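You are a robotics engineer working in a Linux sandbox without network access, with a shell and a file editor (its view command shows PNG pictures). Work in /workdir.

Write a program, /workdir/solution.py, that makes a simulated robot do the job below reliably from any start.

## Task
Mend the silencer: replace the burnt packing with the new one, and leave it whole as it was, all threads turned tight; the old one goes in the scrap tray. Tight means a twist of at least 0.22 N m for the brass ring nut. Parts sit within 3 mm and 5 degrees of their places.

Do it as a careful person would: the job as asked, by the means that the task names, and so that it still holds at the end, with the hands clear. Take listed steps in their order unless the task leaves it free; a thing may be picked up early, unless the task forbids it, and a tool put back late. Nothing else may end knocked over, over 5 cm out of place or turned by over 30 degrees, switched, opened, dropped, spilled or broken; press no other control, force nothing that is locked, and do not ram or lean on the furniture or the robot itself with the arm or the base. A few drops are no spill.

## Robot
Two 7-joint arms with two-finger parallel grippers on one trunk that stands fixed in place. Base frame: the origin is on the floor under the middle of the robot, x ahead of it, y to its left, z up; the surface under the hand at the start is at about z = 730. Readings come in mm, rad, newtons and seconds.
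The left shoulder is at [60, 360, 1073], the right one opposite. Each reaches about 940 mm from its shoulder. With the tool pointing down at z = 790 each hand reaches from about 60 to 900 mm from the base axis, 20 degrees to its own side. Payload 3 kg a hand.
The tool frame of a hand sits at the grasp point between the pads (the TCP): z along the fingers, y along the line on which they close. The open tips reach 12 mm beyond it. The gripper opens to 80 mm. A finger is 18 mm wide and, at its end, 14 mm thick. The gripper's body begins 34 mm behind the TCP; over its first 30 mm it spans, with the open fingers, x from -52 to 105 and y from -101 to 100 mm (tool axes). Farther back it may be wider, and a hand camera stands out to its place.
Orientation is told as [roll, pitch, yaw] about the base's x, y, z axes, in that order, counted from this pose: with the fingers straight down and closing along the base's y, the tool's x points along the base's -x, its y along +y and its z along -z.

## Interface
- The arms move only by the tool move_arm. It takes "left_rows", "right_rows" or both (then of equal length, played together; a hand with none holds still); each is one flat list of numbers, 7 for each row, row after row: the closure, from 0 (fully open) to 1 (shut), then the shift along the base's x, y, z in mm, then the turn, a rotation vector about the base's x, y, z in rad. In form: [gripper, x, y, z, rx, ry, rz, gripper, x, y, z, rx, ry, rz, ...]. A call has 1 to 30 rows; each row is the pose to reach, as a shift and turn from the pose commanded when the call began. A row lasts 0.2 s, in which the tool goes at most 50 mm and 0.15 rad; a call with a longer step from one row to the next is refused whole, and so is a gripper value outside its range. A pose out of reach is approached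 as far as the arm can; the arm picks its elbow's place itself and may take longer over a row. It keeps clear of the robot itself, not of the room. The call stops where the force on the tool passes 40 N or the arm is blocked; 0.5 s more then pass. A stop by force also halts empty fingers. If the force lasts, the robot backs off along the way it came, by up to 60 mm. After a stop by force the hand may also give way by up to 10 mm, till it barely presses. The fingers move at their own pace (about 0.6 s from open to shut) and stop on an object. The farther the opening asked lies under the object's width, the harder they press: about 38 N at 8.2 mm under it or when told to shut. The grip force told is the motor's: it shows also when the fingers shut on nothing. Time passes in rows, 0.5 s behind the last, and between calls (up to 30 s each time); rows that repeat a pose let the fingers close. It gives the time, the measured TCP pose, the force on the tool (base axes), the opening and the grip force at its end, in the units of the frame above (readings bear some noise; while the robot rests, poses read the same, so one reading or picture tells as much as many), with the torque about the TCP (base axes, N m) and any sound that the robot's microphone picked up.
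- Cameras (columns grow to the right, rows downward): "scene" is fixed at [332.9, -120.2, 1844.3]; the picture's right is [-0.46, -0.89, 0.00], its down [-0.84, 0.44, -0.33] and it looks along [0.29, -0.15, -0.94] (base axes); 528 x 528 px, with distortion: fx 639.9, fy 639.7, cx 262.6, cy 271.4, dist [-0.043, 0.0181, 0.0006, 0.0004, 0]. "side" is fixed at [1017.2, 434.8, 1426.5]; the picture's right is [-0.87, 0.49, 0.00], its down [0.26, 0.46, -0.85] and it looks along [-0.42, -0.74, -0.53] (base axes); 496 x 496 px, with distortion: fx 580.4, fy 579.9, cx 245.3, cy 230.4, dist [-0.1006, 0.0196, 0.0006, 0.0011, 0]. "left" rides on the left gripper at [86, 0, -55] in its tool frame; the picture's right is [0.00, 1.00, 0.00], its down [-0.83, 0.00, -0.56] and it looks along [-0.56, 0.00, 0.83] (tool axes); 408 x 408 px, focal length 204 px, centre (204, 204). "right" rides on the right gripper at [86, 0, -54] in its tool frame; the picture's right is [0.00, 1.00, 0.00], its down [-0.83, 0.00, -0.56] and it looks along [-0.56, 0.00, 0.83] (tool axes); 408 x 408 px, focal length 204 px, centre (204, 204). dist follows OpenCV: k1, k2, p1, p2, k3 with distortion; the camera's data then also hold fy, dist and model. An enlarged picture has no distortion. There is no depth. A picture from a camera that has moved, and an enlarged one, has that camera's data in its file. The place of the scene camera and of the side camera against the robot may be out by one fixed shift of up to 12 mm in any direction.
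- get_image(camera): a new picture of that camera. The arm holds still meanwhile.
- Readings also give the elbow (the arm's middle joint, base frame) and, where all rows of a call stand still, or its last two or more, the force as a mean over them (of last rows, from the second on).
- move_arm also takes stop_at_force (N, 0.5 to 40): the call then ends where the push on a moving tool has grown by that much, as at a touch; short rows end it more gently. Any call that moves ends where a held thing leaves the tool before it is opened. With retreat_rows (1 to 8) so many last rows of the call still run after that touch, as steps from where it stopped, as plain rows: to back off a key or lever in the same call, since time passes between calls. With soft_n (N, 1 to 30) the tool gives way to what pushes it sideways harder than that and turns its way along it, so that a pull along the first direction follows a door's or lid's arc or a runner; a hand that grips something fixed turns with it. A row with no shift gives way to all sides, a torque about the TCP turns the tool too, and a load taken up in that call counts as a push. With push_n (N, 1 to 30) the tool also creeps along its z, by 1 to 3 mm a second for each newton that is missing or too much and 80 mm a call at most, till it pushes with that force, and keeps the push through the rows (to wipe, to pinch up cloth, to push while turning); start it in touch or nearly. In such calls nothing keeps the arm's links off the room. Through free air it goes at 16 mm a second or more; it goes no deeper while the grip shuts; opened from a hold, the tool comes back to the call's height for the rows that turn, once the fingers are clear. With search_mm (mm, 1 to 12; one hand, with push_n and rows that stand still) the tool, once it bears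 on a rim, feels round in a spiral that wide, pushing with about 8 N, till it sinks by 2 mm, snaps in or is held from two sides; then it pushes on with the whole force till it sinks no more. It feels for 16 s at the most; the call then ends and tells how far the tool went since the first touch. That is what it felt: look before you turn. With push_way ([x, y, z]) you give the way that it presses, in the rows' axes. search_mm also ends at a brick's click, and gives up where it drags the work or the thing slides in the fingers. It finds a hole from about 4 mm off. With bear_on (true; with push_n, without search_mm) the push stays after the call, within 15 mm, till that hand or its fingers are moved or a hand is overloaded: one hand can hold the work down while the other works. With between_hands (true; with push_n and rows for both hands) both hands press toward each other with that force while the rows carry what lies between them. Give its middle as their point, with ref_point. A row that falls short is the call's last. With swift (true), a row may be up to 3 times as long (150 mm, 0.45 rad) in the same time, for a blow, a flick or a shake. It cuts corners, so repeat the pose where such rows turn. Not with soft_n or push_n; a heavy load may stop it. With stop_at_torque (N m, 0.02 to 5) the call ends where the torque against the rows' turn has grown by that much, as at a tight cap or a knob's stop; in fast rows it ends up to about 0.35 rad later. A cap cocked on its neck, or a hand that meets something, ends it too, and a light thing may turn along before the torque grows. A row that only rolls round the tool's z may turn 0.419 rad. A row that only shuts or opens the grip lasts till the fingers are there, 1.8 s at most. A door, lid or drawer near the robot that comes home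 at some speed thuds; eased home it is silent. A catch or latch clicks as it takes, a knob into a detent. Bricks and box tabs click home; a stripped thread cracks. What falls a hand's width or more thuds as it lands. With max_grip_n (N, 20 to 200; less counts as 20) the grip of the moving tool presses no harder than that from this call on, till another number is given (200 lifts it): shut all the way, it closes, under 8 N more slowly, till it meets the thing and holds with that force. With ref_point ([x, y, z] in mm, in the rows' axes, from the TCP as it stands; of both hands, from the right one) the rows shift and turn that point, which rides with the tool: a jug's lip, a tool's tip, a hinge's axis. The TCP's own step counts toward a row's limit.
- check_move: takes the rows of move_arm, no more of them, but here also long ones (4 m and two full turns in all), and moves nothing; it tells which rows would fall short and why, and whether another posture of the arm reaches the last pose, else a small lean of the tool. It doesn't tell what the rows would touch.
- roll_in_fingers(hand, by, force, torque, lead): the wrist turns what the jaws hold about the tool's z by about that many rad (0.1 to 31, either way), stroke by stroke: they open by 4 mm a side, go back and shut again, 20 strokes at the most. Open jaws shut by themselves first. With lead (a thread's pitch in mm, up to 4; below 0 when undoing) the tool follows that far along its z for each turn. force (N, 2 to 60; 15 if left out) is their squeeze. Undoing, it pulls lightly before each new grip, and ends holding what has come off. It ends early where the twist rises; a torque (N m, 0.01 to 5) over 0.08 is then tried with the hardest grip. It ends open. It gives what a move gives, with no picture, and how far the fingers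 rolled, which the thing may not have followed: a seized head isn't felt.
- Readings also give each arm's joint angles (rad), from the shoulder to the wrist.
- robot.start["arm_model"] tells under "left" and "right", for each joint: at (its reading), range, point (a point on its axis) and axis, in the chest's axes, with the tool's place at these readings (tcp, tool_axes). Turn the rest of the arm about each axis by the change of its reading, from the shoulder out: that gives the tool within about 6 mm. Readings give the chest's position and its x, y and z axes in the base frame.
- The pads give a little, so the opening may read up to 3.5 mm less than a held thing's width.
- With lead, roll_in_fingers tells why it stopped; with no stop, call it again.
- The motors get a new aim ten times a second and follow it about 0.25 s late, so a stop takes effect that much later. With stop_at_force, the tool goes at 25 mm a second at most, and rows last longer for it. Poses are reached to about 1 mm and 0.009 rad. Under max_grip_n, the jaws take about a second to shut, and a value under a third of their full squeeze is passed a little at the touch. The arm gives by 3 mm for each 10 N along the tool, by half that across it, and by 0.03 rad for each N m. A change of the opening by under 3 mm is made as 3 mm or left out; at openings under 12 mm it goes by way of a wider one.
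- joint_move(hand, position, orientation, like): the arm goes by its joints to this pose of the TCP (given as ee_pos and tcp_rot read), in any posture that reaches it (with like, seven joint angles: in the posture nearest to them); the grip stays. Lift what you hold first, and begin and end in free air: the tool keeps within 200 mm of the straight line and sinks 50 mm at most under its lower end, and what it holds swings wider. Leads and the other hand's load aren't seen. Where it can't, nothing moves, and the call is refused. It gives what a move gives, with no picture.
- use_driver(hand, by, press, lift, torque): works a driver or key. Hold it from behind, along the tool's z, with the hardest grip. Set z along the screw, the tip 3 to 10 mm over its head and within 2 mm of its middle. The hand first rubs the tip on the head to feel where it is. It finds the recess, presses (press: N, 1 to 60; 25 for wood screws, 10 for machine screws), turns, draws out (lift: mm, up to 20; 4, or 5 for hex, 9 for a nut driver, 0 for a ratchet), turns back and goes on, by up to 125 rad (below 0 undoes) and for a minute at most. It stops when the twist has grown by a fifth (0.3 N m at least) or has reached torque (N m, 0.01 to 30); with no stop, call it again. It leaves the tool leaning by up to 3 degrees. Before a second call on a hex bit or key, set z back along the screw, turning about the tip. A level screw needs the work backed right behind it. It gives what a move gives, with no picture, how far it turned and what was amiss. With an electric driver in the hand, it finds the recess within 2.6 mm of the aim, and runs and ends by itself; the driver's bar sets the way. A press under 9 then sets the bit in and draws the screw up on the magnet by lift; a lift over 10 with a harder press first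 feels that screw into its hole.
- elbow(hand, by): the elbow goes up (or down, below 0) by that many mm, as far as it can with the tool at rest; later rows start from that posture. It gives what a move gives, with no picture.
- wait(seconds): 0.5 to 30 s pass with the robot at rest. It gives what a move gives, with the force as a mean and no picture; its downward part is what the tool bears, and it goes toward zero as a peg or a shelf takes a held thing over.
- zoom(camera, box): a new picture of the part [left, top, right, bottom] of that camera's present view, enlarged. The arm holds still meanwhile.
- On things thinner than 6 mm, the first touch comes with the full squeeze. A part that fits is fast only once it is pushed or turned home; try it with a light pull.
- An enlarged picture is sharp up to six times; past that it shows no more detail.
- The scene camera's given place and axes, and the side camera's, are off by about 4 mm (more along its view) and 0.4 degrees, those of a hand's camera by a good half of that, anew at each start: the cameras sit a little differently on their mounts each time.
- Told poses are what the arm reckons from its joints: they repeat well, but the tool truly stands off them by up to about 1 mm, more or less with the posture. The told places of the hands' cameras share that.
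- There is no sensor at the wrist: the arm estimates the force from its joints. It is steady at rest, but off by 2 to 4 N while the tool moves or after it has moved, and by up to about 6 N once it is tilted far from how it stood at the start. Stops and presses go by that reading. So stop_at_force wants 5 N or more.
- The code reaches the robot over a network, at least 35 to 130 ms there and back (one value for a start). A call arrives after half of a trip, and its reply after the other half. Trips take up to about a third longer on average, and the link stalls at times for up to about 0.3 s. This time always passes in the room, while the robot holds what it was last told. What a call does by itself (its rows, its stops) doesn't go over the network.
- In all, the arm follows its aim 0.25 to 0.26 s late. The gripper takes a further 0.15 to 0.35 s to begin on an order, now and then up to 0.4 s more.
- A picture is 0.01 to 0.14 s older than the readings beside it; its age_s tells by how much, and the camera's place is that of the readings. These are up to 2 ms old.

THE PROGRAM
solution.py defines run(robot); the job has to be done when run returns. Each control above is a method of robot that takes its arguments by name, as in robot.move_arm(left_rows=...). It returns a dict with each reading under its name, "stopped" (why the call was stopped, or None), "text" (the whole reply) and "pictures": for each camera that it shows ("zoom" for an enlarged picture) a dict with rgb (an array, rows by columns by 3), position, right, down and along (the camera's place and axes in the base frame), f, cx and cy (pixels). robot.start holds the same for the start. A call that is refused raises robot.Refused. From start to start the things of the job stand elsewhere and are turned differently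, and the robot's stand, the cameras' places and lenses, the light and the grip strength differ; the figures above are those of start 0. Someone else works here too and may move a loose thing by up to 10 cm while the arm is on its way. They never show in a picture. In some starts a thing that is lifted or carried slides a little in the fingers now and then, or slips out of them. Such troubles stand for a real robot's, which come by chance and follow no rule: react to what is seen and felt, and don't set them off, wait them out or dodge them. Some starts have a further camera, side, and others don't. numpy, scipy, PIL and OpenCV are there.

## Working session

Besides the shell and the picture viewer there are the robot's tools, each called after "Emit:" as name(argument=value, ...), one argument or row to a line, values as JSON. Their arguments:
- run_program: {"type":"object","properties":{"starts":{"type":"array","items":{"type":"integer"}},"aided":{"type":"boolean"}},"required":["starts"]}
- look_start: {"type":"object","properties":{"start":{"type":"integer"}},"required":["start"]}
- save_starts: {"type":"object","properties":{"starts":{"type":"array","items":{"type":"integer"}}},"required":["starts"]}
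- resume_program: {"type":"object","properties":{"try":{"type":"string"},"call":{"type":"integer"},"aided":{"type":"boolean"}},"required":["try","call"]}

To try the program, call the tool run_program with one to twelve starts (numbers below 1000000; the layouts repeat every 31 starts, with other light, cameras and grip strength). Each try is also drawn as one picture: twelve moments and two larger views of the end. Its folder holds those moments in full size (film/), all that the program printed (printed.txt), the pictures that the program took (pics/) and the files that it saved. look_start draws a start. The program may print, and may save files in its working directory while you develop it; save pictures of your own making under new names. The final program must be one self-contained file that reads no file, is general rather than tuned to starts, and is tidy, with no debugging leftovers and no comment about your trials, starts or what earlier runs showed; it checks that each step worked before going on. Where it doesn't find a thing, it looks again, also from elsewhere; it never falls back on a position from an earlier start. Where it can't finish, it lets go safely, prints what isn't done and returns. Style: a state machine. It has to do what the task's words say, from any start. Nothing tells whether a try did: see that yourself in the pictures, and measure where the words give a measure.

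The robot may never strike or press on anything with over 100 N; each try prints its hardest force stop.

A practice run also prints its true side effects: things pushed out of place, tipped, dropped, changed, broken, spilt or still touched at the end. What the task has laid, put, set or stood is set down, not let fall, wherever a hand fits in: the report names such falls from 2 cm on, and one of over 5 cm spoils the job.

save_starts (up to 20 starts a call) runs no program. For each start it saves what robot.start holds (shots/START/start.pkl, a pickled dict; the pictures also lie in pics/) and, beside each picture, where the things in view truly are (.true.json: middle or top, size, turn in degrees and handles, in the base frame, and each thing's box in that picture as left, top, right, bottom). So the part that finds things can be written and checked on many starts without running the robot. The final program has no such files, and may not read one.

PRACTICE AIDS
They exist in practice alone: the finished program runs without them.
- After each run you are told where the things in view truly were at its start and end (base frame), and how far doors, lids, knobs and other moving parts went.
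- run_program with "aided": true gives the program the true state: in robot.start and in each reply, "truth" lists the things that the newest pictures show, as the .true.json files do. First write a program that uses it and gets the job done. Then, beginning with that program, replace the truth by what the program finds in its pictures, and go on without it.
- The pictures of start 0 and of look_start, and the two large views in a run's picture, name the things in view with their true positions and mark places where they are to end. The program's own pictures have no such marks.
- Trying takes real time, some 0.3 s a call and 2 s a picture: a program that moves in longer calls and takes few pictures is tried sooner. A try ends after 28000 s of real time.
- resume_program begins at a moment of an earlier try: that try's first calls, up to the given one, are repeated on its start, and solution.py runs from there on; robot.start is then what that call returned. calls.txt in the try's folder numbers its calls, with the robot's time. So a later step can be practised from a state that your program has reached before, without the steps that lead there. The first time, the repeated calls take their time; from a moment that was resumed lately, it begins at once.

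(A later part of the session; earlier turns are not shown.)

```bash
cd /workdir; mkdir -p dev; cat > dev/summ.py <<'E'
import json,glob,pickle
for i in range(40):
    s=pickle.load(open(f'shots/{i}/start.pkl','rb'))
    th={}
    for f in glob.glob(f'shots/{i}/pics/*.true.json'):
        for t in json.load(open(f))['things']:
            if 'centre' in t: th[t['name']]=t
    print(i,list(s['pictures']),'L',s['left_ee_pos'],'R',s['right_ee_pos'],s['chest position'], s['left_tcp_rot'], s['right_tcp_rot'])
    for n in ['new packing','silencer sleeve','blue end cap','brass ring nut','scrap tray']:
        t=th.get(n)
        print('    ',n,t and (t['centre'],t['size'],t['yaw'],t['foot_top_z']))
    if i<3: print(list(th))
E
python3 dev/summ.py
```

```text
0 ['scene', 'right', 'left', 'side'] L [625.8, 110.9, 1134.2] R [542.2, -375.0, 1106.5] [-0.1, -0.3, 1073.0] [0.0, 0.0, 0.0] [-0.002, 0.0, 0.0]
     new packing ([776.0, -177.0, 786.0], [50.0, 50.0, 112.0], -21.0, [730.0, 842.0])
     silencer sleeve ([760.0, -255.0, 832.0], [57.0, 57.0, 130.0], -90.0, [767.0, 897.0])
     blue end cap ([760.0, -255.0, 900.0], [57.0, 57.0, 22.0], -90.0, [889.0, 911.0])
     brass ring nut ([760.0, -255.0, 918.0], [36.0, 36.0, 14.0], -90.0, [911.0, 925.0])
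     scrap tray ([605.0, -138.0, 747.0], [110.0, 160.0, 35.0], -90.0, [730.0, 765.0])
['new packing', 'silencer sleeve', 'blue end cap', 'brass ring nut', 'large white bulb', 'small orange bulb', 'wide red lens', 'round orange lens', 'red reflector button', 'bulb rack', 'chrome reflector bowl', 'black lamp housing', 'scrap tray']
1 ['scene', 'right', 'left', 'side'] L [334.3, 29.7, 1174.8] R [367.7, -430.8, 1153.5] [0.0, -0.0, 1073.1] [0.0, 0.0, -0.002] [0.0, 0.0, 0.0]
     new packing ([814.0, -415.0, 786.0], [50.0, 50.0, 112.0], 57.0, [730.0, 842.0])
     silencer sleeve ([760.0, -305.0, 832.0], [57.0, 57.0, 130.0], -90.0, [767.0, 897.0])
     blue end cap ([760.0, -305.0, 900.0], [57.0, 57.0, 22.0], -90.0, [889.0, 911.0])
     brass ring nut ([760.0, -305.0, 918.0], [36.0, 36.0, 14.0], -90.0, [911.0, 925.0])
     scrap tray None
['new packing', 'silencer sleeve', 'blue end cap', 'brass ring nut']
2 ['scene', 'right', 'left', 'side'] L [495.6, 440.9, 1206.4] R [650.4, -102.0, 1134.4] [0.0, -0.1, 1073.0] [0.0, 0.0, 0.0] [-0.002, 0.0, 0.002]
     new packing ([755.0, 174.0, 786.0], [50.0, 50.0, 112.0], -2.0, [730.0, 842.0])
     silencer sleeve ([788.0, 286.0, 832.0], [57.0, 57.0, 130.0], -45.0, [767.0, 897.0])
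     blue end cap ([788.0, 286.0, 900.0], [57.0, 57.0, 22.0], -45.0, [889.0, 911.0])
     brass ring nut ([788.0, 286.0, 918.0], [36.0, 36.0, 14.0], -45.0, [911.0, 925.0])
     scrap tray None
['new packing', 'silencer sleeve', 'blue end cap', 'brass ring nut', 'wide red lens']
3 ['scene', 'right', 'left', 'side'] L [596.9, 82.0, 1197.4] R [455.7, -387.5, 1186.0] [0.0, -0.1, 1073.1] [-0.002, 0.003, 0.0] [0.0, 0.0, 0.0]
     new packing ([722.0, -114.0, 786.0], [50.0, 50.0, 112.0], -155.0, [730.0, 842.0])
     silencer sleeve ([760.0, -255.0, 832.0], [57.0, 57.0, 130.0], -90.0, [767.0, 897.0])
     blue end cap ([760.0, -255.0, 900.0], [57.0, 57.0, 22.0], -90.0, [889.0, 911.0])
     brass ring nut ([760.0, -255.0, 918.0], [36.0, 36.0, 14.0], -90.0, [911.0, 925.0])
     scrap tray None
4 ['scene', 'right', 'left', 'side'] L [447.7, 525.8, 1166.1] R [484.3, 20.4, 1128.0] [-0.0, -0.0, 1072.8] [0.0, 0.0, 0.0] [0.0, 0.002, 0.0]
     new packing ([659.0, 411.0, 786.0], [50.0, 50.0, 112.0], -90.0, [730.0, 842.0])
     silencer sleeve ([753.0, 322.0, 832.0], [57.0, 57.0, 130.0], -45.0, [767.0, 897.0])
     blue end cap ([753.0, 322.0, 900.0], [57.0, 57.0, 22.0], -45.0, [889.0, 911.0])
     brass ring nut ([753.0, 322.0, 918.0], [36.0, 36.0, 14.0], -45.0, [911.0, 925.0])
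     scrap tray None
5 ['scene', 'right', 'left', 'side'] L [581.7, -6.7, 1125.7] R [431.0, -414.7, 1179.2] [0.0, -0.0, 1072.8] [0.0, 0.0, 0.0] [0.0, 0.0, 0.0]
     new packing ([805.0, -169.0, 786.0], [50.0, 50.0, 112.0], 89.0, [730.0, 842.0])
     silencer sleeve ([760.0, -305.0, 832.0], [57.0, 57.0, 130.0], -90.0, [767.0, 897.0])
     blue end cap ([760.0, -305.0, 900.0], [57.0, 57.0, 22.0], -90.0, [889.0, 911.0])
     brass ring nut ([760.0, -305.0, 918.0], [36.0, 36.0, 14.0], -90.0, [911.0, 925.0])
     scrap tray None
6 ['scene', 'right', 'left', 'side'] L [485.1, -6.9, 1199.3] R [410.7, -346.2, 1128.4] [0.1, 0.0, 1073.1] [0.0, 0.0, 0.0] [0.0, 0.0, 0.003]
     new packing ([788.0, -134.0, 786.0], [50.0, 50.0, 112.0], -128.0, [730.0, 842.0])
     silencer sleeve ([760.0, -305.0, 832.0], [57.0, 57.0, 130.0], -90.0, [767.0, 897.0])
     blue end cap ([760.0, -305.0, 900.0], [57.0, 57.0, 22.0], -90.0, [889.0, 911.0])
     brass ring nut ([760.0, -305.0, 918.0], [36.0, 36.0, 14.0], -90.0, [911.0, 925.0])
     scrap tray None
7 ['scene', 'right', 'left', 'side'] L [560.0, 43.4, 1150.5] R [501.5, -360.4, 1114.3] [0.2, -0.0, 1073.2] [0.0, 0.0, 0.0] [0.0, 0.0, 0.0]
     new packing ([857.0, -289.0, 786.0], [50.0, 50.0, 112.0], -160.0, [730.0, 842.0])
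     silencer sleeve ([760.0, -255.0, 832.0], [57.0, 57.0, 130.0], -90.0, [767.0, 897.0])
     blue end cap ([760.0, -255.0, 900.0], [57.0, 57.0, 22.0], -90.0, [889.0, 911.0])
     brass ring nut ([760.0, -255.0, 918.0], [36.0, 36.0, 14.0], -90.0, [911.0, 925.0])
     scrap tray None
8 ['scene', 'right', 'left', 'side'] L [407.5, 436.5, 1114.3] R [552.1, -13.5, 1215.6] [-0.0, -0.0, 1073.0] [0.0, 0.0, 0.0] [0.0, 0.0, 0.0]
     new packing ([676.0, 468.0, 786.0], [50.0, 50.0, 112.0], -33.0, [730.0, 842.0])
     silencer sleeve ([753.0, 322.0, 832.0], [57.0, 57.0, 130.0], -45.0, [767.0, 897.0])
     blue end cap ([753.0, 322.0, 900.0], [57.0, 57.0, 22.0], -45.0, [889.0, 911.0])
     brass ring nut ([753.0, 322.0, 918.0], [36.0, 36.0, 14.0], -45.0, [911.0, 925.0])
     scrap tray ([600.0, 281.0, 747.0], [110.0, 160.0, 35.0], -60.0, [730.0, 765.0])
9 ['scene', 'right', 'left', 'side'] L [476.4, 457.8, 1189.8] R [539.9, -80.5, 1159.4] [0.1, -0.0, 1073.0] [0.0, 0.002, 0.0] [0.0, 0.0, 0.0]
     new packing ([880.0, 170.0, 786.0], [50.0, 50.0, 112.0], 67.0, [730.0, 842.0])
     silencer sleeve ([824.0, 251.0, 832.0], [57.0, 57.0, 130.0], -45.0, [767.0, 897.0])
     blue end cap ([824.0, 251.0, 900.0], [57.0, 57.0, 22.0], -45.0, [889.0, 911.0])
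     brass ring nut ([824.0, 251.0, 918.0], [36.0, 36.0, 14.0], -45.0, [911.0, 925.0])
     scrap tray None
10 ['scene', 'right', 'left', 'side'] L [597.0, 56.9, 1183.2] R [515.4, -384.6, 1214.9] [-0.2, -0.0, 1072.9] [0.0, 0.0, 0.0] [0.0, 0.0, 0.0]
     new packing ([832.0, -103.0, 786.0], [50.0, 50.0, 112.0], -126.0, [730.0, 842.0])
     silencer sleeve ([760.0, -305.0, 832.0], [57.0, 57.0, 130.0], -90.0, [767.0, 897.0])
     blue end cap ([760.0, -305.0, 900.0], [57.0, 57.0, 22.0], -90.0, [889.0, 911.0])
     brass ring nut ([760.0, -305.0, 918.0], [36.0, 36.0, 14.0], -90.0, [911.0, 925.0])
     scrap tray None
11 ['scene', 'right', 'left', 'side'] L [335.0, 29.1, 1143.4] R [463.4, -446.3, 1170.3] [0.0, 0.1, 1073.0] [0.0, -0.002, 0.0] [0.0, 0.004, 0.0]
     new packing ([830.0, -159.0, 786.0], [50.0, 50.0, 112.0], -46.0, [730.0, 842.0])
     silencer sleeve ([760.0, -305.0, 832.0], [57.0, 57.0, 130.0], -90.0, [767.0, 897.0])
     blue end cap ([760.0, -305.0, 900.0], [57.0, 57.0, 22.0], -90.0, [889.0, 911.0])
     brass ring nut ([760.0, -305.0, 918.0], [36.0, 36.0, 14.0], -90.0, [911.0, 925.0])
     scrap tray None
12 ['scene', 'right', 'left', 'side'] L [483.8, 27.9, 1162.3] R [384.1, -398.6, 1156.2] [-0.2, -0.3, 1073.0] [0.002, 0.0, -0.002] [0.0, -0.002, 0.002]
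     new packing ([778.0, -153.0, 786.0], [50.0, 50.0, 112.0], -27.0, [730.0, 842.0])
     silencer sleeve ([760.0, -305.0, 832.0], [57.0, 57.0, 130.0], -90.0, [767.0, 897.0])
     blue end cap ([760.0, -305.0, 900.0], [57.0, 57.0, 22.0], -90.0, [889.0, 911.0])
     brass ring nut ([760.0, -305.0, 918.0], [36.0, 36.0, 14.0], -90.0, [911.0, 925.0])
     scrap tray None
13 ['scene', 'right', 'left', 'side'] L [332.9, 45.6, 1143.0] R [441.3, -421.2, 1184.3] [-0.1, -0.0, 1073.0] [0.0, 0.0, 0.0] [0.0, 0.0, 0.0]
     new packing ([762.0, -181.0, 786.0], [50.0, 50.0, 112.0], 140.0, [730.0, 842.0])
     silencer sleeve ([760.0, -305.0, 832.0], [57.0, 57.0, 130.0], -90.0, [767.0, 897.0])
     blue end cap ([760.0, -305.0, 900.0], [57.0, 57.0, 22.0], -90.0, [889.0, 911.0])
     brass ring nut ([760.0, -305.0, 918.0], [36.0, 36.0, 14.0], -90.0, [911.0, 925.0])
     scrap tray None
14 ['scene', 'right', 'left', 'side'] L [593.9, -8.0, 1141.9] R [519.9, -418.3, 1121.4] [-0.1, 0.1, 1073.0] [0.0, 0.0, 0.0] [0.0, -0.002, 0.0]
     new packing ([828.0, -189.0, 786.0], [50.0, 50.0, 112.0], 101.0, [730.0, 842.0])
     silencer sleeve ([760.0, -305.0, 832.0], [57.0, 57.0, 130.0], -90.0, [767.0, 897.0])
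     blue end cap ([760.0, -305.0, 900.0], [57.0, 57.0, 22.0], -90.0, [889.0, 911.0])
     brass ring nut ([760.0, -305.0, 918.0], [36.0, 36.0, 14.0], -90.0, [911.0, 925.0])
     scrap tray ([641.0, -200.0, 747.0], [110.0, 160.0, 35.0], -91.0, [730.0, 765.0])
15 ['scene', 'right', 'left', 'side'] L [525.7, 20.1, 1153.5] R [355.5, -374.2, 1127.1] [-0.2, -0.1, 1072.9] [0.0, 0.0, 0.0] [0.0, -0.002, -0.002]
     new packing ([827.0, -215.0, 786.0], [50.0, 50.0, 112.0], -61.0, [730.0, 842.0])
     silencer sleeve ([760.0, -305.0, 832.0], [57.0, 57.0, 130.0], -90.0, [767.0, 897.0])
     blue end cap ([760.0, -305.0, 900.0], [57.0, 57.0, 22.0], -90.0, [889.0, 911.0])
     brass ring nut ([760.0, -305.0, 918.0], [36.0, 36.0, 14.0], -90.0, [911.0, 925.0])
     scrap tray None
16 ['scene', 'right', 'left', 'side'] L [484.1, 32.1, 1121.7] R [400.6, -393.5, 1110.0] [0.0, 0.1, 1073.1] [0.0, 0.0, 0.0] [0.0, 0.001, 0.0]
     new packing ([890.0, -168.0, 786.0], [50.0, 50.0, 112.0], -176.0, [730.0, 842.0])
     silencer sleeve ([760.0, -255.0, 832.0], [57.0, 57.0, 130.0], -90.0, [767.0, 897.0])
     blue end cap ([760.0, -255.0, 900.0], [57.0, 57.0, 22.0], -90.0, [889.0, 911.0])
     brass ring nut ([760.0, -255.0, 918.0], [36.0, 36.0, 14.0], -90.0, [911.0, 925.0])
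     scrap tray None
17 ['scene', 'right', 'left', 'side'] L [513.5, 6.4, 1123.7] R [425.5, -331.0, 1144.3] [0.0, 0.1, 1072.9] [0.0, 0.0, 0.0] [0.001, 0.002, -0.002]
     new packing ([683.0, -263.0, 786.0], [50.0, 50.0, 112.0], 120.0, [730.0, 842.0])
     silencer sleeve ([760.0, -255.0, 832.0], [57.0, 57.0, 130.0], -90.0, [767.0, 897.0])
     blue end cap ([760.0, -255.0, 900.0], [57.0, 57.0, 22.0], -90.0, [889.0, 911.0])
     brass ring nut ([760.0, -255.0, 918.0], [36.0, 36.0, 14.0], -90.0, [911.0, 925.0])
     scrap tray ([667.0, -139.0, 747.0], [110.0, 160.0, 35.0], -91.0, [730.0, 765.0])
18 ['scene', 'right', 'left', 'side'] L [552.9, 86.9, 1166.2] R [511.4, -380.2, 1203.8] [0.0, 0.0, 1073.0] [0.0, 0.0, 0.0] [0.0, 0.0, 0.0]
     new packing ([798.0, -58.0, 786.0], [50.0, 50.0, 112.0], 16.0, [730.0, 842.0])
     silencer sleeve ([760.0, -255.0, 832.0], [57.0, 57.0, 130.0], -90.0, [767.0, 897.0])
     blue end cap ([760.0, -255.0, 900.0], [57.0, 57.0, 22.0], -90.0, [889.0, 911.0])
     brass ring nut ([760.0, -255.0, 918.0], [36.0, 36.0, 14.0], -90.0, [911.0, 925.0])
     scrap tray None
19 ['scene', 'right', 'left', 'side'] L [471.2, 496.7, 1180.4] R [332.8, 45.6, 1162.9] [0.1, -0.1, 1073.0] [0.0, 0.0, 0.002] [0.0, 0.0, 0.0]
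     new packing ([667.0, 426.0, 786.0], [50.0, 50.0, 112.0], 131.0, [730.0, 842.0])
     silencer sleeve ([753.0, 322.0, 832.0], [57.0, 57.0, 130.0], -45.0, [767.0, 897.0])
     blue end cap ([753.0, 322.0, 900.0], [57.0, 57.0, 22.0], -45.0, [889.0, 911.0])
     brass ring nut ([753.0, 322.0, 918.0], [36.0, 36.0, 14.0], -45.0, [911.0, 925.0])
     scrap tray None
20 ['scene', 'right', 'left', 'side'] L [484.5, 20.3, 1163.0] R [557.0, -418.7, 1107.9] [0.0, -0.1, 1073.0] [0.0, 0.0, 0.0] [0.0, 0.0, 0.0]
     new packing ([809.0, -102.0, 786.0], [50.0, 50.0, 112.0], 98.0, [730.0, 842.0])
     silencer sleeve ([760.0, -305.0, 832.0], [57.0, 57.0, 130.0], -90.0, [767.0, 897.0])
     blue end cap ([760.0, -305.0, 900.0], [57.0, 57.0, 22.0], -90.0, [889.0, 911.0])
     brass ring nut ([760.0, -305.0, 918.0], [36.0, 36.0, 14.0], -90.0, [911.0, 925.0])
     scrap tray ([620.0, -256.0, 747.0], [110.0, 160.0, 35.0], -108.0, [730.0, 765.0])
21 ['scene', 'right', 'left', 'side'] L [475.9, 93.7, 1175.0] R [498.4, -471.9, 1144.4] [0.0, 0.0, 1073.1] [0.0, 0.0, 0.0] [0.0, 0.0, 0.0]
     new packing ([800.0, -80.0, 786.0], [50.0, 50.0, 112.0], -12.0, [730.0, 842.0])
     silencer sleeve ([760.0, -255.0, 832.0], [57.0, 57.0, 130.0], -90.0, [767.0, 897.0])
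     blue end cap ([760.0, -255.0, 900.0], [57.0, 57.0, 22.0], -90.0, [889.0, 911.0])
     brass ring nut ([760.0, -255.0, 918.0], [36.0, 36.0, 14.0], -90.0, [911.0, 925.0])
     scrap tray None
22 ['scene', 'right', 'left', 'side'] L [523.4, -3.1, 1183.4] R [440.9, -469.2, 1112.9] [0.0, -0.0, 1072.9] [0.0, 0.0, 0.0] [0.0, -0.002, -0.002]
     new packing ([850.0, -244.0, 786.0], [50.0, 50.0, 112.0], -86.0, [730.0, 842.0])
     silencer sleeve ([760.0, -305.0, 832.0], [57.0, 57.0, 130.0], -90.0, [767.0, 897.0])
     blue end cap ([760.0, -305.0, 900.0], [57.0, 57.0, 22.0], -90.0, [889.0, 911.0])
     brass ring nut ([760.0, -305.0, 918.0], [36.0, 36.0, 14.0], -90.0, [911.0, 925.0])
     scrap tray None
23 ['scene', 'right', 'left', 'side'] L [484.9, 13.4, 1107.8] R [412.4, -340.2, 1112.6] [0.0, 0.0, 1073.0] [0.0, 0.0, 0.0] [0.0, 0.0, 0.0]
     new packing ([824.0, -204.0, 786.0], [50.0, 50.0, 112.0], -144.0, [730.0, 842.0])
     silencer sleeve ([760.0, -305.0, 832.0], [57.0, 57.0, 130.0], -90.0, [767.0, 897.0])
     blue end cap ([760.0, -305.0, 900.0], [57.0, 57.0, 22.0], -90.0, [889.0, 911.0])
     brass ring nut ([760.0, -305.0, 918.0], [36.0, 36.0, 14.0], -90.0, [911.0, 925.0])
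     scrap tray None
24 ['scene', 'right', 'left', 'side'] L [484.2, 31.3, 1190.7] R [480.2, -365.4, 1215.5] [-0.1, -0.1, 1072.9] [0.0, 0.0, 0.0] [0.0, 0.0, 0.002]
     new packing ([795.0, -191.0, 786.0], [50.0, 50.0, 112.0], -37.0, [730.0, 842.0])
     silencer sleeve ([760.0, -305.0, 832.0], [57.0, 57.0, 130.0], -90.0, [767.0, 897.0])
     blue end cap ([760.0, -305.0, 900.0], [57.0, 57.0, 22.0], -90.0, [889.0, 911.0])
     brass ring nut ([760.0, -305.0, 918.0], [36.0, 36.0, 14.0], -90.0, [911.0, 925.0])
     scrap tray None
25 ['scene', 'right', 'left', 'side'] L [597.1, 29.7, 1121.1] R [389.0, -368.5, 1187.6] [0.1, 0.1, 1073.1] [0.0, 0.0, 0.0] [0.0, -0.002, 0.002]
     new packing ([850.0, -122.0, 786.0], [50.0, 50.0, 112.0], -41.0, [730.0, 842.0])
     silencer sleeve ([760.0, -255.0, 832.0], [57.0, 57.0, 130.0], -90.0, [767.0, 897.0])
     blue end cap ([760.0, -255.0, 900.0], [57.0, 57.0, 22.0], -90.0, [889.0, 911.0])
     brass ring nut ([760.0, -255.0, 918.0], [36.0, 36.0, 14.0], -90.0, [911.0, 925.0])
     scrap tray ([624.0, -153.0, 747.0], [110.0, 160.0, 35.0], -87.0, [730.0, 765.0])
26 ['scene', 'right', 'left', 'side'] L [393.1, 508.2, 1132.7] R [333.7, 34.6, 1177.6] [0.1, -0.1, 1072.9] [0.0, 0.0, 0.0] [-0.003, 0.002, 0.0]
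     new packing ([642.0, 472.0, 786.0], [50.0, 50.0, 112.0], -172.0, [730.0, 842.0])
     silencer sleeve ([753.0, 322.0, 832.0], [57.0, 57.0, 130.0], -45.0, [767.0, 897.0])
     blue end cap ([753.0, 322.0, 900.0], [57.0, 57.0, 22.0], -45.0, [889.0, 911.0])
     brass ring nut ([753.0, 322.0, 918.0], [36.0, 36.0, 14.0], -45.0, [911.0, 925.0])
     scrap tray None
27 ['scene', 'right', 'left', 'side'] L [530.2, 2.9, 1214.0] R [447.4, -405.5, 1156.2] [0.0, -0.2, 1073.0] [0.0, 0.0, 0.0] [0.0, 0.0, -0.002]
     new packing ([850.0, -319.0, 786.0], [50.0, 50.0, 112.0], 9.0, [730.0, 842.0])
     silencer sleeve ([760.0, -305.0, 832.0], [57.0, 57.0, 130.0], -90.0, [767.0, 897.0])
     blue end cap ([760.0, -305.0, 900.0], [57.0, 57.0, 22.0], -90.0, [889.0, 911.0])
     brass ring nut ([760.0, -305.0, 918.0], [36.0, 36.0, 14.0], -90.0, [911.0, 925.0])
     scrap tray None
28 ['scene', 'right', 'left', 'side'] L [555.0, 30.6, 1143.0] R [436.2, -457.7, 1173.0] [-0.1, 0.1, 1073.0] [0.0, 0.0, 0.002] [0.0, 0.0, 0.0]
     new packing ([788.0, -124.0, 786.0], [50.0, 50.0, 112.0], 38.0, [730.0, 842.0])
     silencer sleeve ([760.0, -305.0, 832.0], [57.0, 57.0, 130.0], -90.0, [767.0, 897.0])
     blue end cap ([760.0, -305.0, 900.0], [57.0, 57.0, 22.0], -90.0, [889.0, 911.0])
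     brass ring nut ([760.0, -305.0, 918.0], [36.0, 36.0, 14.0], -90.0, [911.0, 925.0])
     scrap tray None
29 ['scene', 'right', 'left', 'side'] L [420.8, 397.4, 1160.1] R [549.4, 44.5, 1172.3] [0.0, 0.0, 1073.0] [0.0, 0.0, -0.004] [0.0, 0.0, 0.0]
     new packing ([709.0, 377.0, 786.0], [50.0, 50.0, 112.0], 112.0, [730.0, 842.0])
     silencer sleeve ([788.0, 286.0, 832.0], [57.0, 57.0, 130.0], -45.0, [767.0, 897.0])
     blue end cap ([788.0, 286.0, 900.0], [57.0, 57.0, 22.0], -45.0, [889.0, 911.0])
     brass ring nut ([788.0, 286.0, 918.0], [36.0, 36.0, 14.0], -45.0, [911.0, 925.0])
     scrap tray None
30 ['scene', 'right', 'left', 'side'] L [596.6, 26.5, 1192.3] R [518.7, -391.6, 1128.4] [0.1, -0.0, 1073.1] [0.0, -0.002, -0.002] [0.0, 0.0, 0.0]
     new packing ([851.0, -91.0, 786.0], [50.0, 50.0, 112.0], 69.0, [730.0, 842.0])
     silencer sleeve ([760.0, -255.0, 832.0], [57.0, 57.0, 130.0], -90.0, [767.0, 897.0])
     blue end cap ([760.0, -255.0, 900.0], [57.0, 57.0, 22.0], -90.0, [889.0, 911.0])
     brass ring nut ([760.0, -255.0, 918.0], [36.0, 36.0, 14.0], -90.0, [911.0, 925.0])
     scrap tray None
31 ['scene', 'right', 'left', 'side'] L [599.9, 29.5, 1111.1] R [448.1, -374.5, 1111.6] [0.1, -0.1, 1073.0] [0.0, 0.0, 0.0] [0.0, 0.0, 0.0]
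     new packing ([776.0, -177.0, 786.0], [50.0, 50.0, 112.0], -21.0, [730.0, 842.0])
     silencer sleeve ([760.0, -255.0, 832.0], [57.0, 57.0, 130.0], -90.0, [767.0, 897.0])
     blue end cap ([760.0, -255.0, 900.0], [57.0, 57.0, 22.0], -90.0, [889.0, 911.0])
     brass ring nut ([760.0, -255.0, 918.0], [36.0, 36.0, 14.0], -90.0, [911.0, 925.0])
     scrap tray ([605.0, -138.0, 747.0], [110.0, 160.0, 35.0], -90.0, [730.0, 765.0])
32 ['scene', 'right', 'left', 'side'] L [605.1, 40.5, 1132.7] R [468.2, -428.5, 1178.0] [-0.1, -0.0, 1073.1] [0.0, 0.0, 0.0] [0.0, 0.0, 0.0]
     new packing ([814.0, -415.0, 786.0], [50.0, 50.0, 112.0], 57.0, [730.0, 842.0])
     silencer sleeve ([760.0, -305.0, 832.0], [57.0, 57.0, 130.0], -90.0, [767.0, 897.0])
     blue end cap ([760.0, -305.0, 900.0], [57.0, 57.0, 22.0], -90.0, [889.0, 911.0])
     brass ring nut ([760.0, -305.0, 918.0], [36.0, 36.0, 14.0], -90.0, [911.0, 925.0])
     scrap tray None
33 ['scene', 'right', 'left', 'side'] L [469.0, 347.1, 1169.7] R [542.4, 8.5, 1156.7] [-0.1, 0.0, 1072.9] [-0.002, 0.0, 0.0] [0.0, 0.0, 0.0]
     new packing ([755.0, 174.0, 786.0], [50.0, 50.0, 112.0], -2.0, [730.0, 842.0])
     silencer sleeve ([788.0, 286.0, 832.0], [57.0, 57.0, 130.0], -45.0, [767.0, 897.0])
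     blue end cap ([788.0, 286.0, 900.0], [57.0, 57.0, 22.0], -45.0, [889.0, 911.0])
     brass ring nut ([788.0, 286.0, 918.0], [36.0, 36.0, 14.0], -45.0, [911.0, 925.0])
     scrap tray None
34 ['scene', 'right', 'left', 'side'] L [332.4, 48.0, 1155.3] R [385.6, -389.3, 1174.3] [-0.1, -0.1, 1073.0] [-0.002, 0.002, 0.003] [0.002, 0.002, -0.002]
     new packing ([722.0, -114.0, 786.0], [50.0, 50.0, 112.0], -155.0, [730.0, 842.0])
     silencer sleeve ([760.0, -255.0, 832.0], [57.0, 57.0, 130.0], -90.0, [767.0, 897.0])
     blue end cap ([760.0, -255.0, 900.0], [57.0, 57.0, 22.0], -90.0, [889.0, 911.0])
     brass ring nut ([760.0, -255.0, 918.0], [36.0, 36.0, 14.0], -90.0, [911.0, 925.0])
     scrap tray None
35 ['scene', 'right', 'left', 'side'] L [436.0, 466.3, 1145.2] R [534.3, 1.7, 1152.2] [0.0, 0.2, 1073.0] [0.0, 0.0, 0.0] [0.0, 0.0, 0.0]
     new packing ([659.0, 411.0, 786.0], [50.0, 50.0, 112.0], -90.0, [730.0, 842.0])
     silencer sleeve ([753.0, 322.0, 832.0], [57.0, 57.0, 130.0], -45.0, [767.0, 897.0])
     blue end cap ([753.0, 322.0, 900.0], [57.0, 57.0, 22.0], -45.0, [889.0, 911.0])
     brass ring nut ([753.0, 322.0, 918.0], [36.0, 36.0, 14.0], -45.0, [911.0, 925.0])
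     scrap tray None
36 ['scene', 'right', 'left', 'side'] L [547.5, -4.9, 1154.3] R [429.1, -446.8, 1139.2] [-0.1, -0.1, 1073.1] [0.0, 0.0, 0.0] [0.0, 0.0, 0.0]
     new packing ([805.0, -169.0, 786.0], [50.0, 50.0, 112.0], 89.0, [730.0, 842.0])
     silencer sleeve ([760.0, -305.0, 832.0], [57.0, 57.0, 130.0], -90.0, [767.0, 897.0])
     blue end cap ([760.0, -305.0, 900.0], [57.0, 57.0, 22.0], -90.0, [889.0, 911.0])
     brass ring nut ([760.0, -305.0, 918.0], [36.0, 36.0, 14.0], -90.0, [911.0, 925.0])
     scrap tray None
37 ['scene', 'right', 'left', 'side'] L [625.9, 32.1, 1147.8] R [433.4, -452.1, 1201.3] [-0.1, -0.0, 1073.0] [0.0, 0.0, 0.0] [0.002, 0.0, 0.0]
     new packing ([788.0, -134.0, 786.0], [50.0, 50.0, 112.0], -128.0, [730.0, 842.0])
     silencer sleeve ([760.0, -305.0, 832.0], [57.0, 57.0, 130.0], -90.0, [767.0, 897.0])
     blue end cap ([760.0, -305.0, 900.0], [57.0, 57.0, 22.0], -90.0, [889.0, 911.0])
     brass ring nut ([760.0, -305.0, 918.0], [36.0, 36.0, 14.0], -90.0, [911.0, 925.0])
     scrap tray None
38 ['scene', 'right', 'left', 'side'] L [593.4, 101.5, 1139.7] R [392.4, -374.9, 1214.0] [-0.1, 0.1, 1072.9] [-0.002, 0.0, 0.002] [0.0, 0.0, 0.0]
     new packing ([857.0, -289.0, 786.0], [50.0, 50.0, 112.0], -160.0, [730.0, 842.0])
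     silencer sleeve ([760.0, -255.0, 832.0], [57.0, 57.0, 130.0], -90.0, [767.0, 897.0])
     blue end cap ([760.0, -255.0, 900.0], [57.0, 57.0, 22.0], -90.0, [889.0, 911.0])
     brass ring nut ([760.0, -255.0, 918.0], [36.0, 36.0, 14.0], -90.0, [911.0, 925.0])
     scrap tray None
39 ['scene', 'right', 'left', 'side'] L [312.0, 435.6, 1197.6] R [484.0, 34.5, 1139.2] [0.0, 0.1, 1073.2] [0.0, 0.002, -0.002] [0.0, 0.0, 0.0]
     new packing ([676.0, 468.0, 786.0], [50.0, 50.0, 112.0], -33.0, [730.0, 842.0])
     silencer sleeve ([753.0, 322.0, 832.0], [57.0, 57.0, 130.0], -45.0, [767.0, 897.0])
     blue end cap ([753.0, 322.0, 900.0], [57.0, 57.0, 22.0], -45.0, [889.0, 911.0])
     brass ring nut ([753.0, 322.0, 918.0], [36.0, 36.0, 14.0], -45.0, [911.0, 925.0])
     scrap tray None
```

```bash
cd /workdir; cat > dev/mont.py <<'E'
import sys,pickle,numpy as np,cv2
cam=sys.argv[1]; ids=[int(a) for a in sys.argv[3:]]
ims=[]
for i in ids:
    s=pickle.load(open(f'shots/{i}/start.pkl','rb'))
    im=cv2.resize(s['pictures'][cam]['rgb'],(500,500))[:,:,::-1].copy()
    cv2.putText(im,str(i),(5,25),0,0.9,(0,255,255),2); ims.append(im)
while len(ims)%4: ims.append(ims[0]*0)
cv2.imwrite(sys.argv[2],np.vstack([np.hstack(ims[k:k+4]) for k in range(0,len(ims),4)]))
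E
python3 dev/mont.py scene dev/m1.png 0 1 2 3 4 5 6 7 8 9 10 11;python3 dev/mont.py scene dev/m2.png 12 13 14 15 16 17 18 19 20 21 22 23; python3 dev/mont.py scene dev/m3.png 24 25 26 27 28 29 30 31 32 33 34 35
```

```text
(no output)
```

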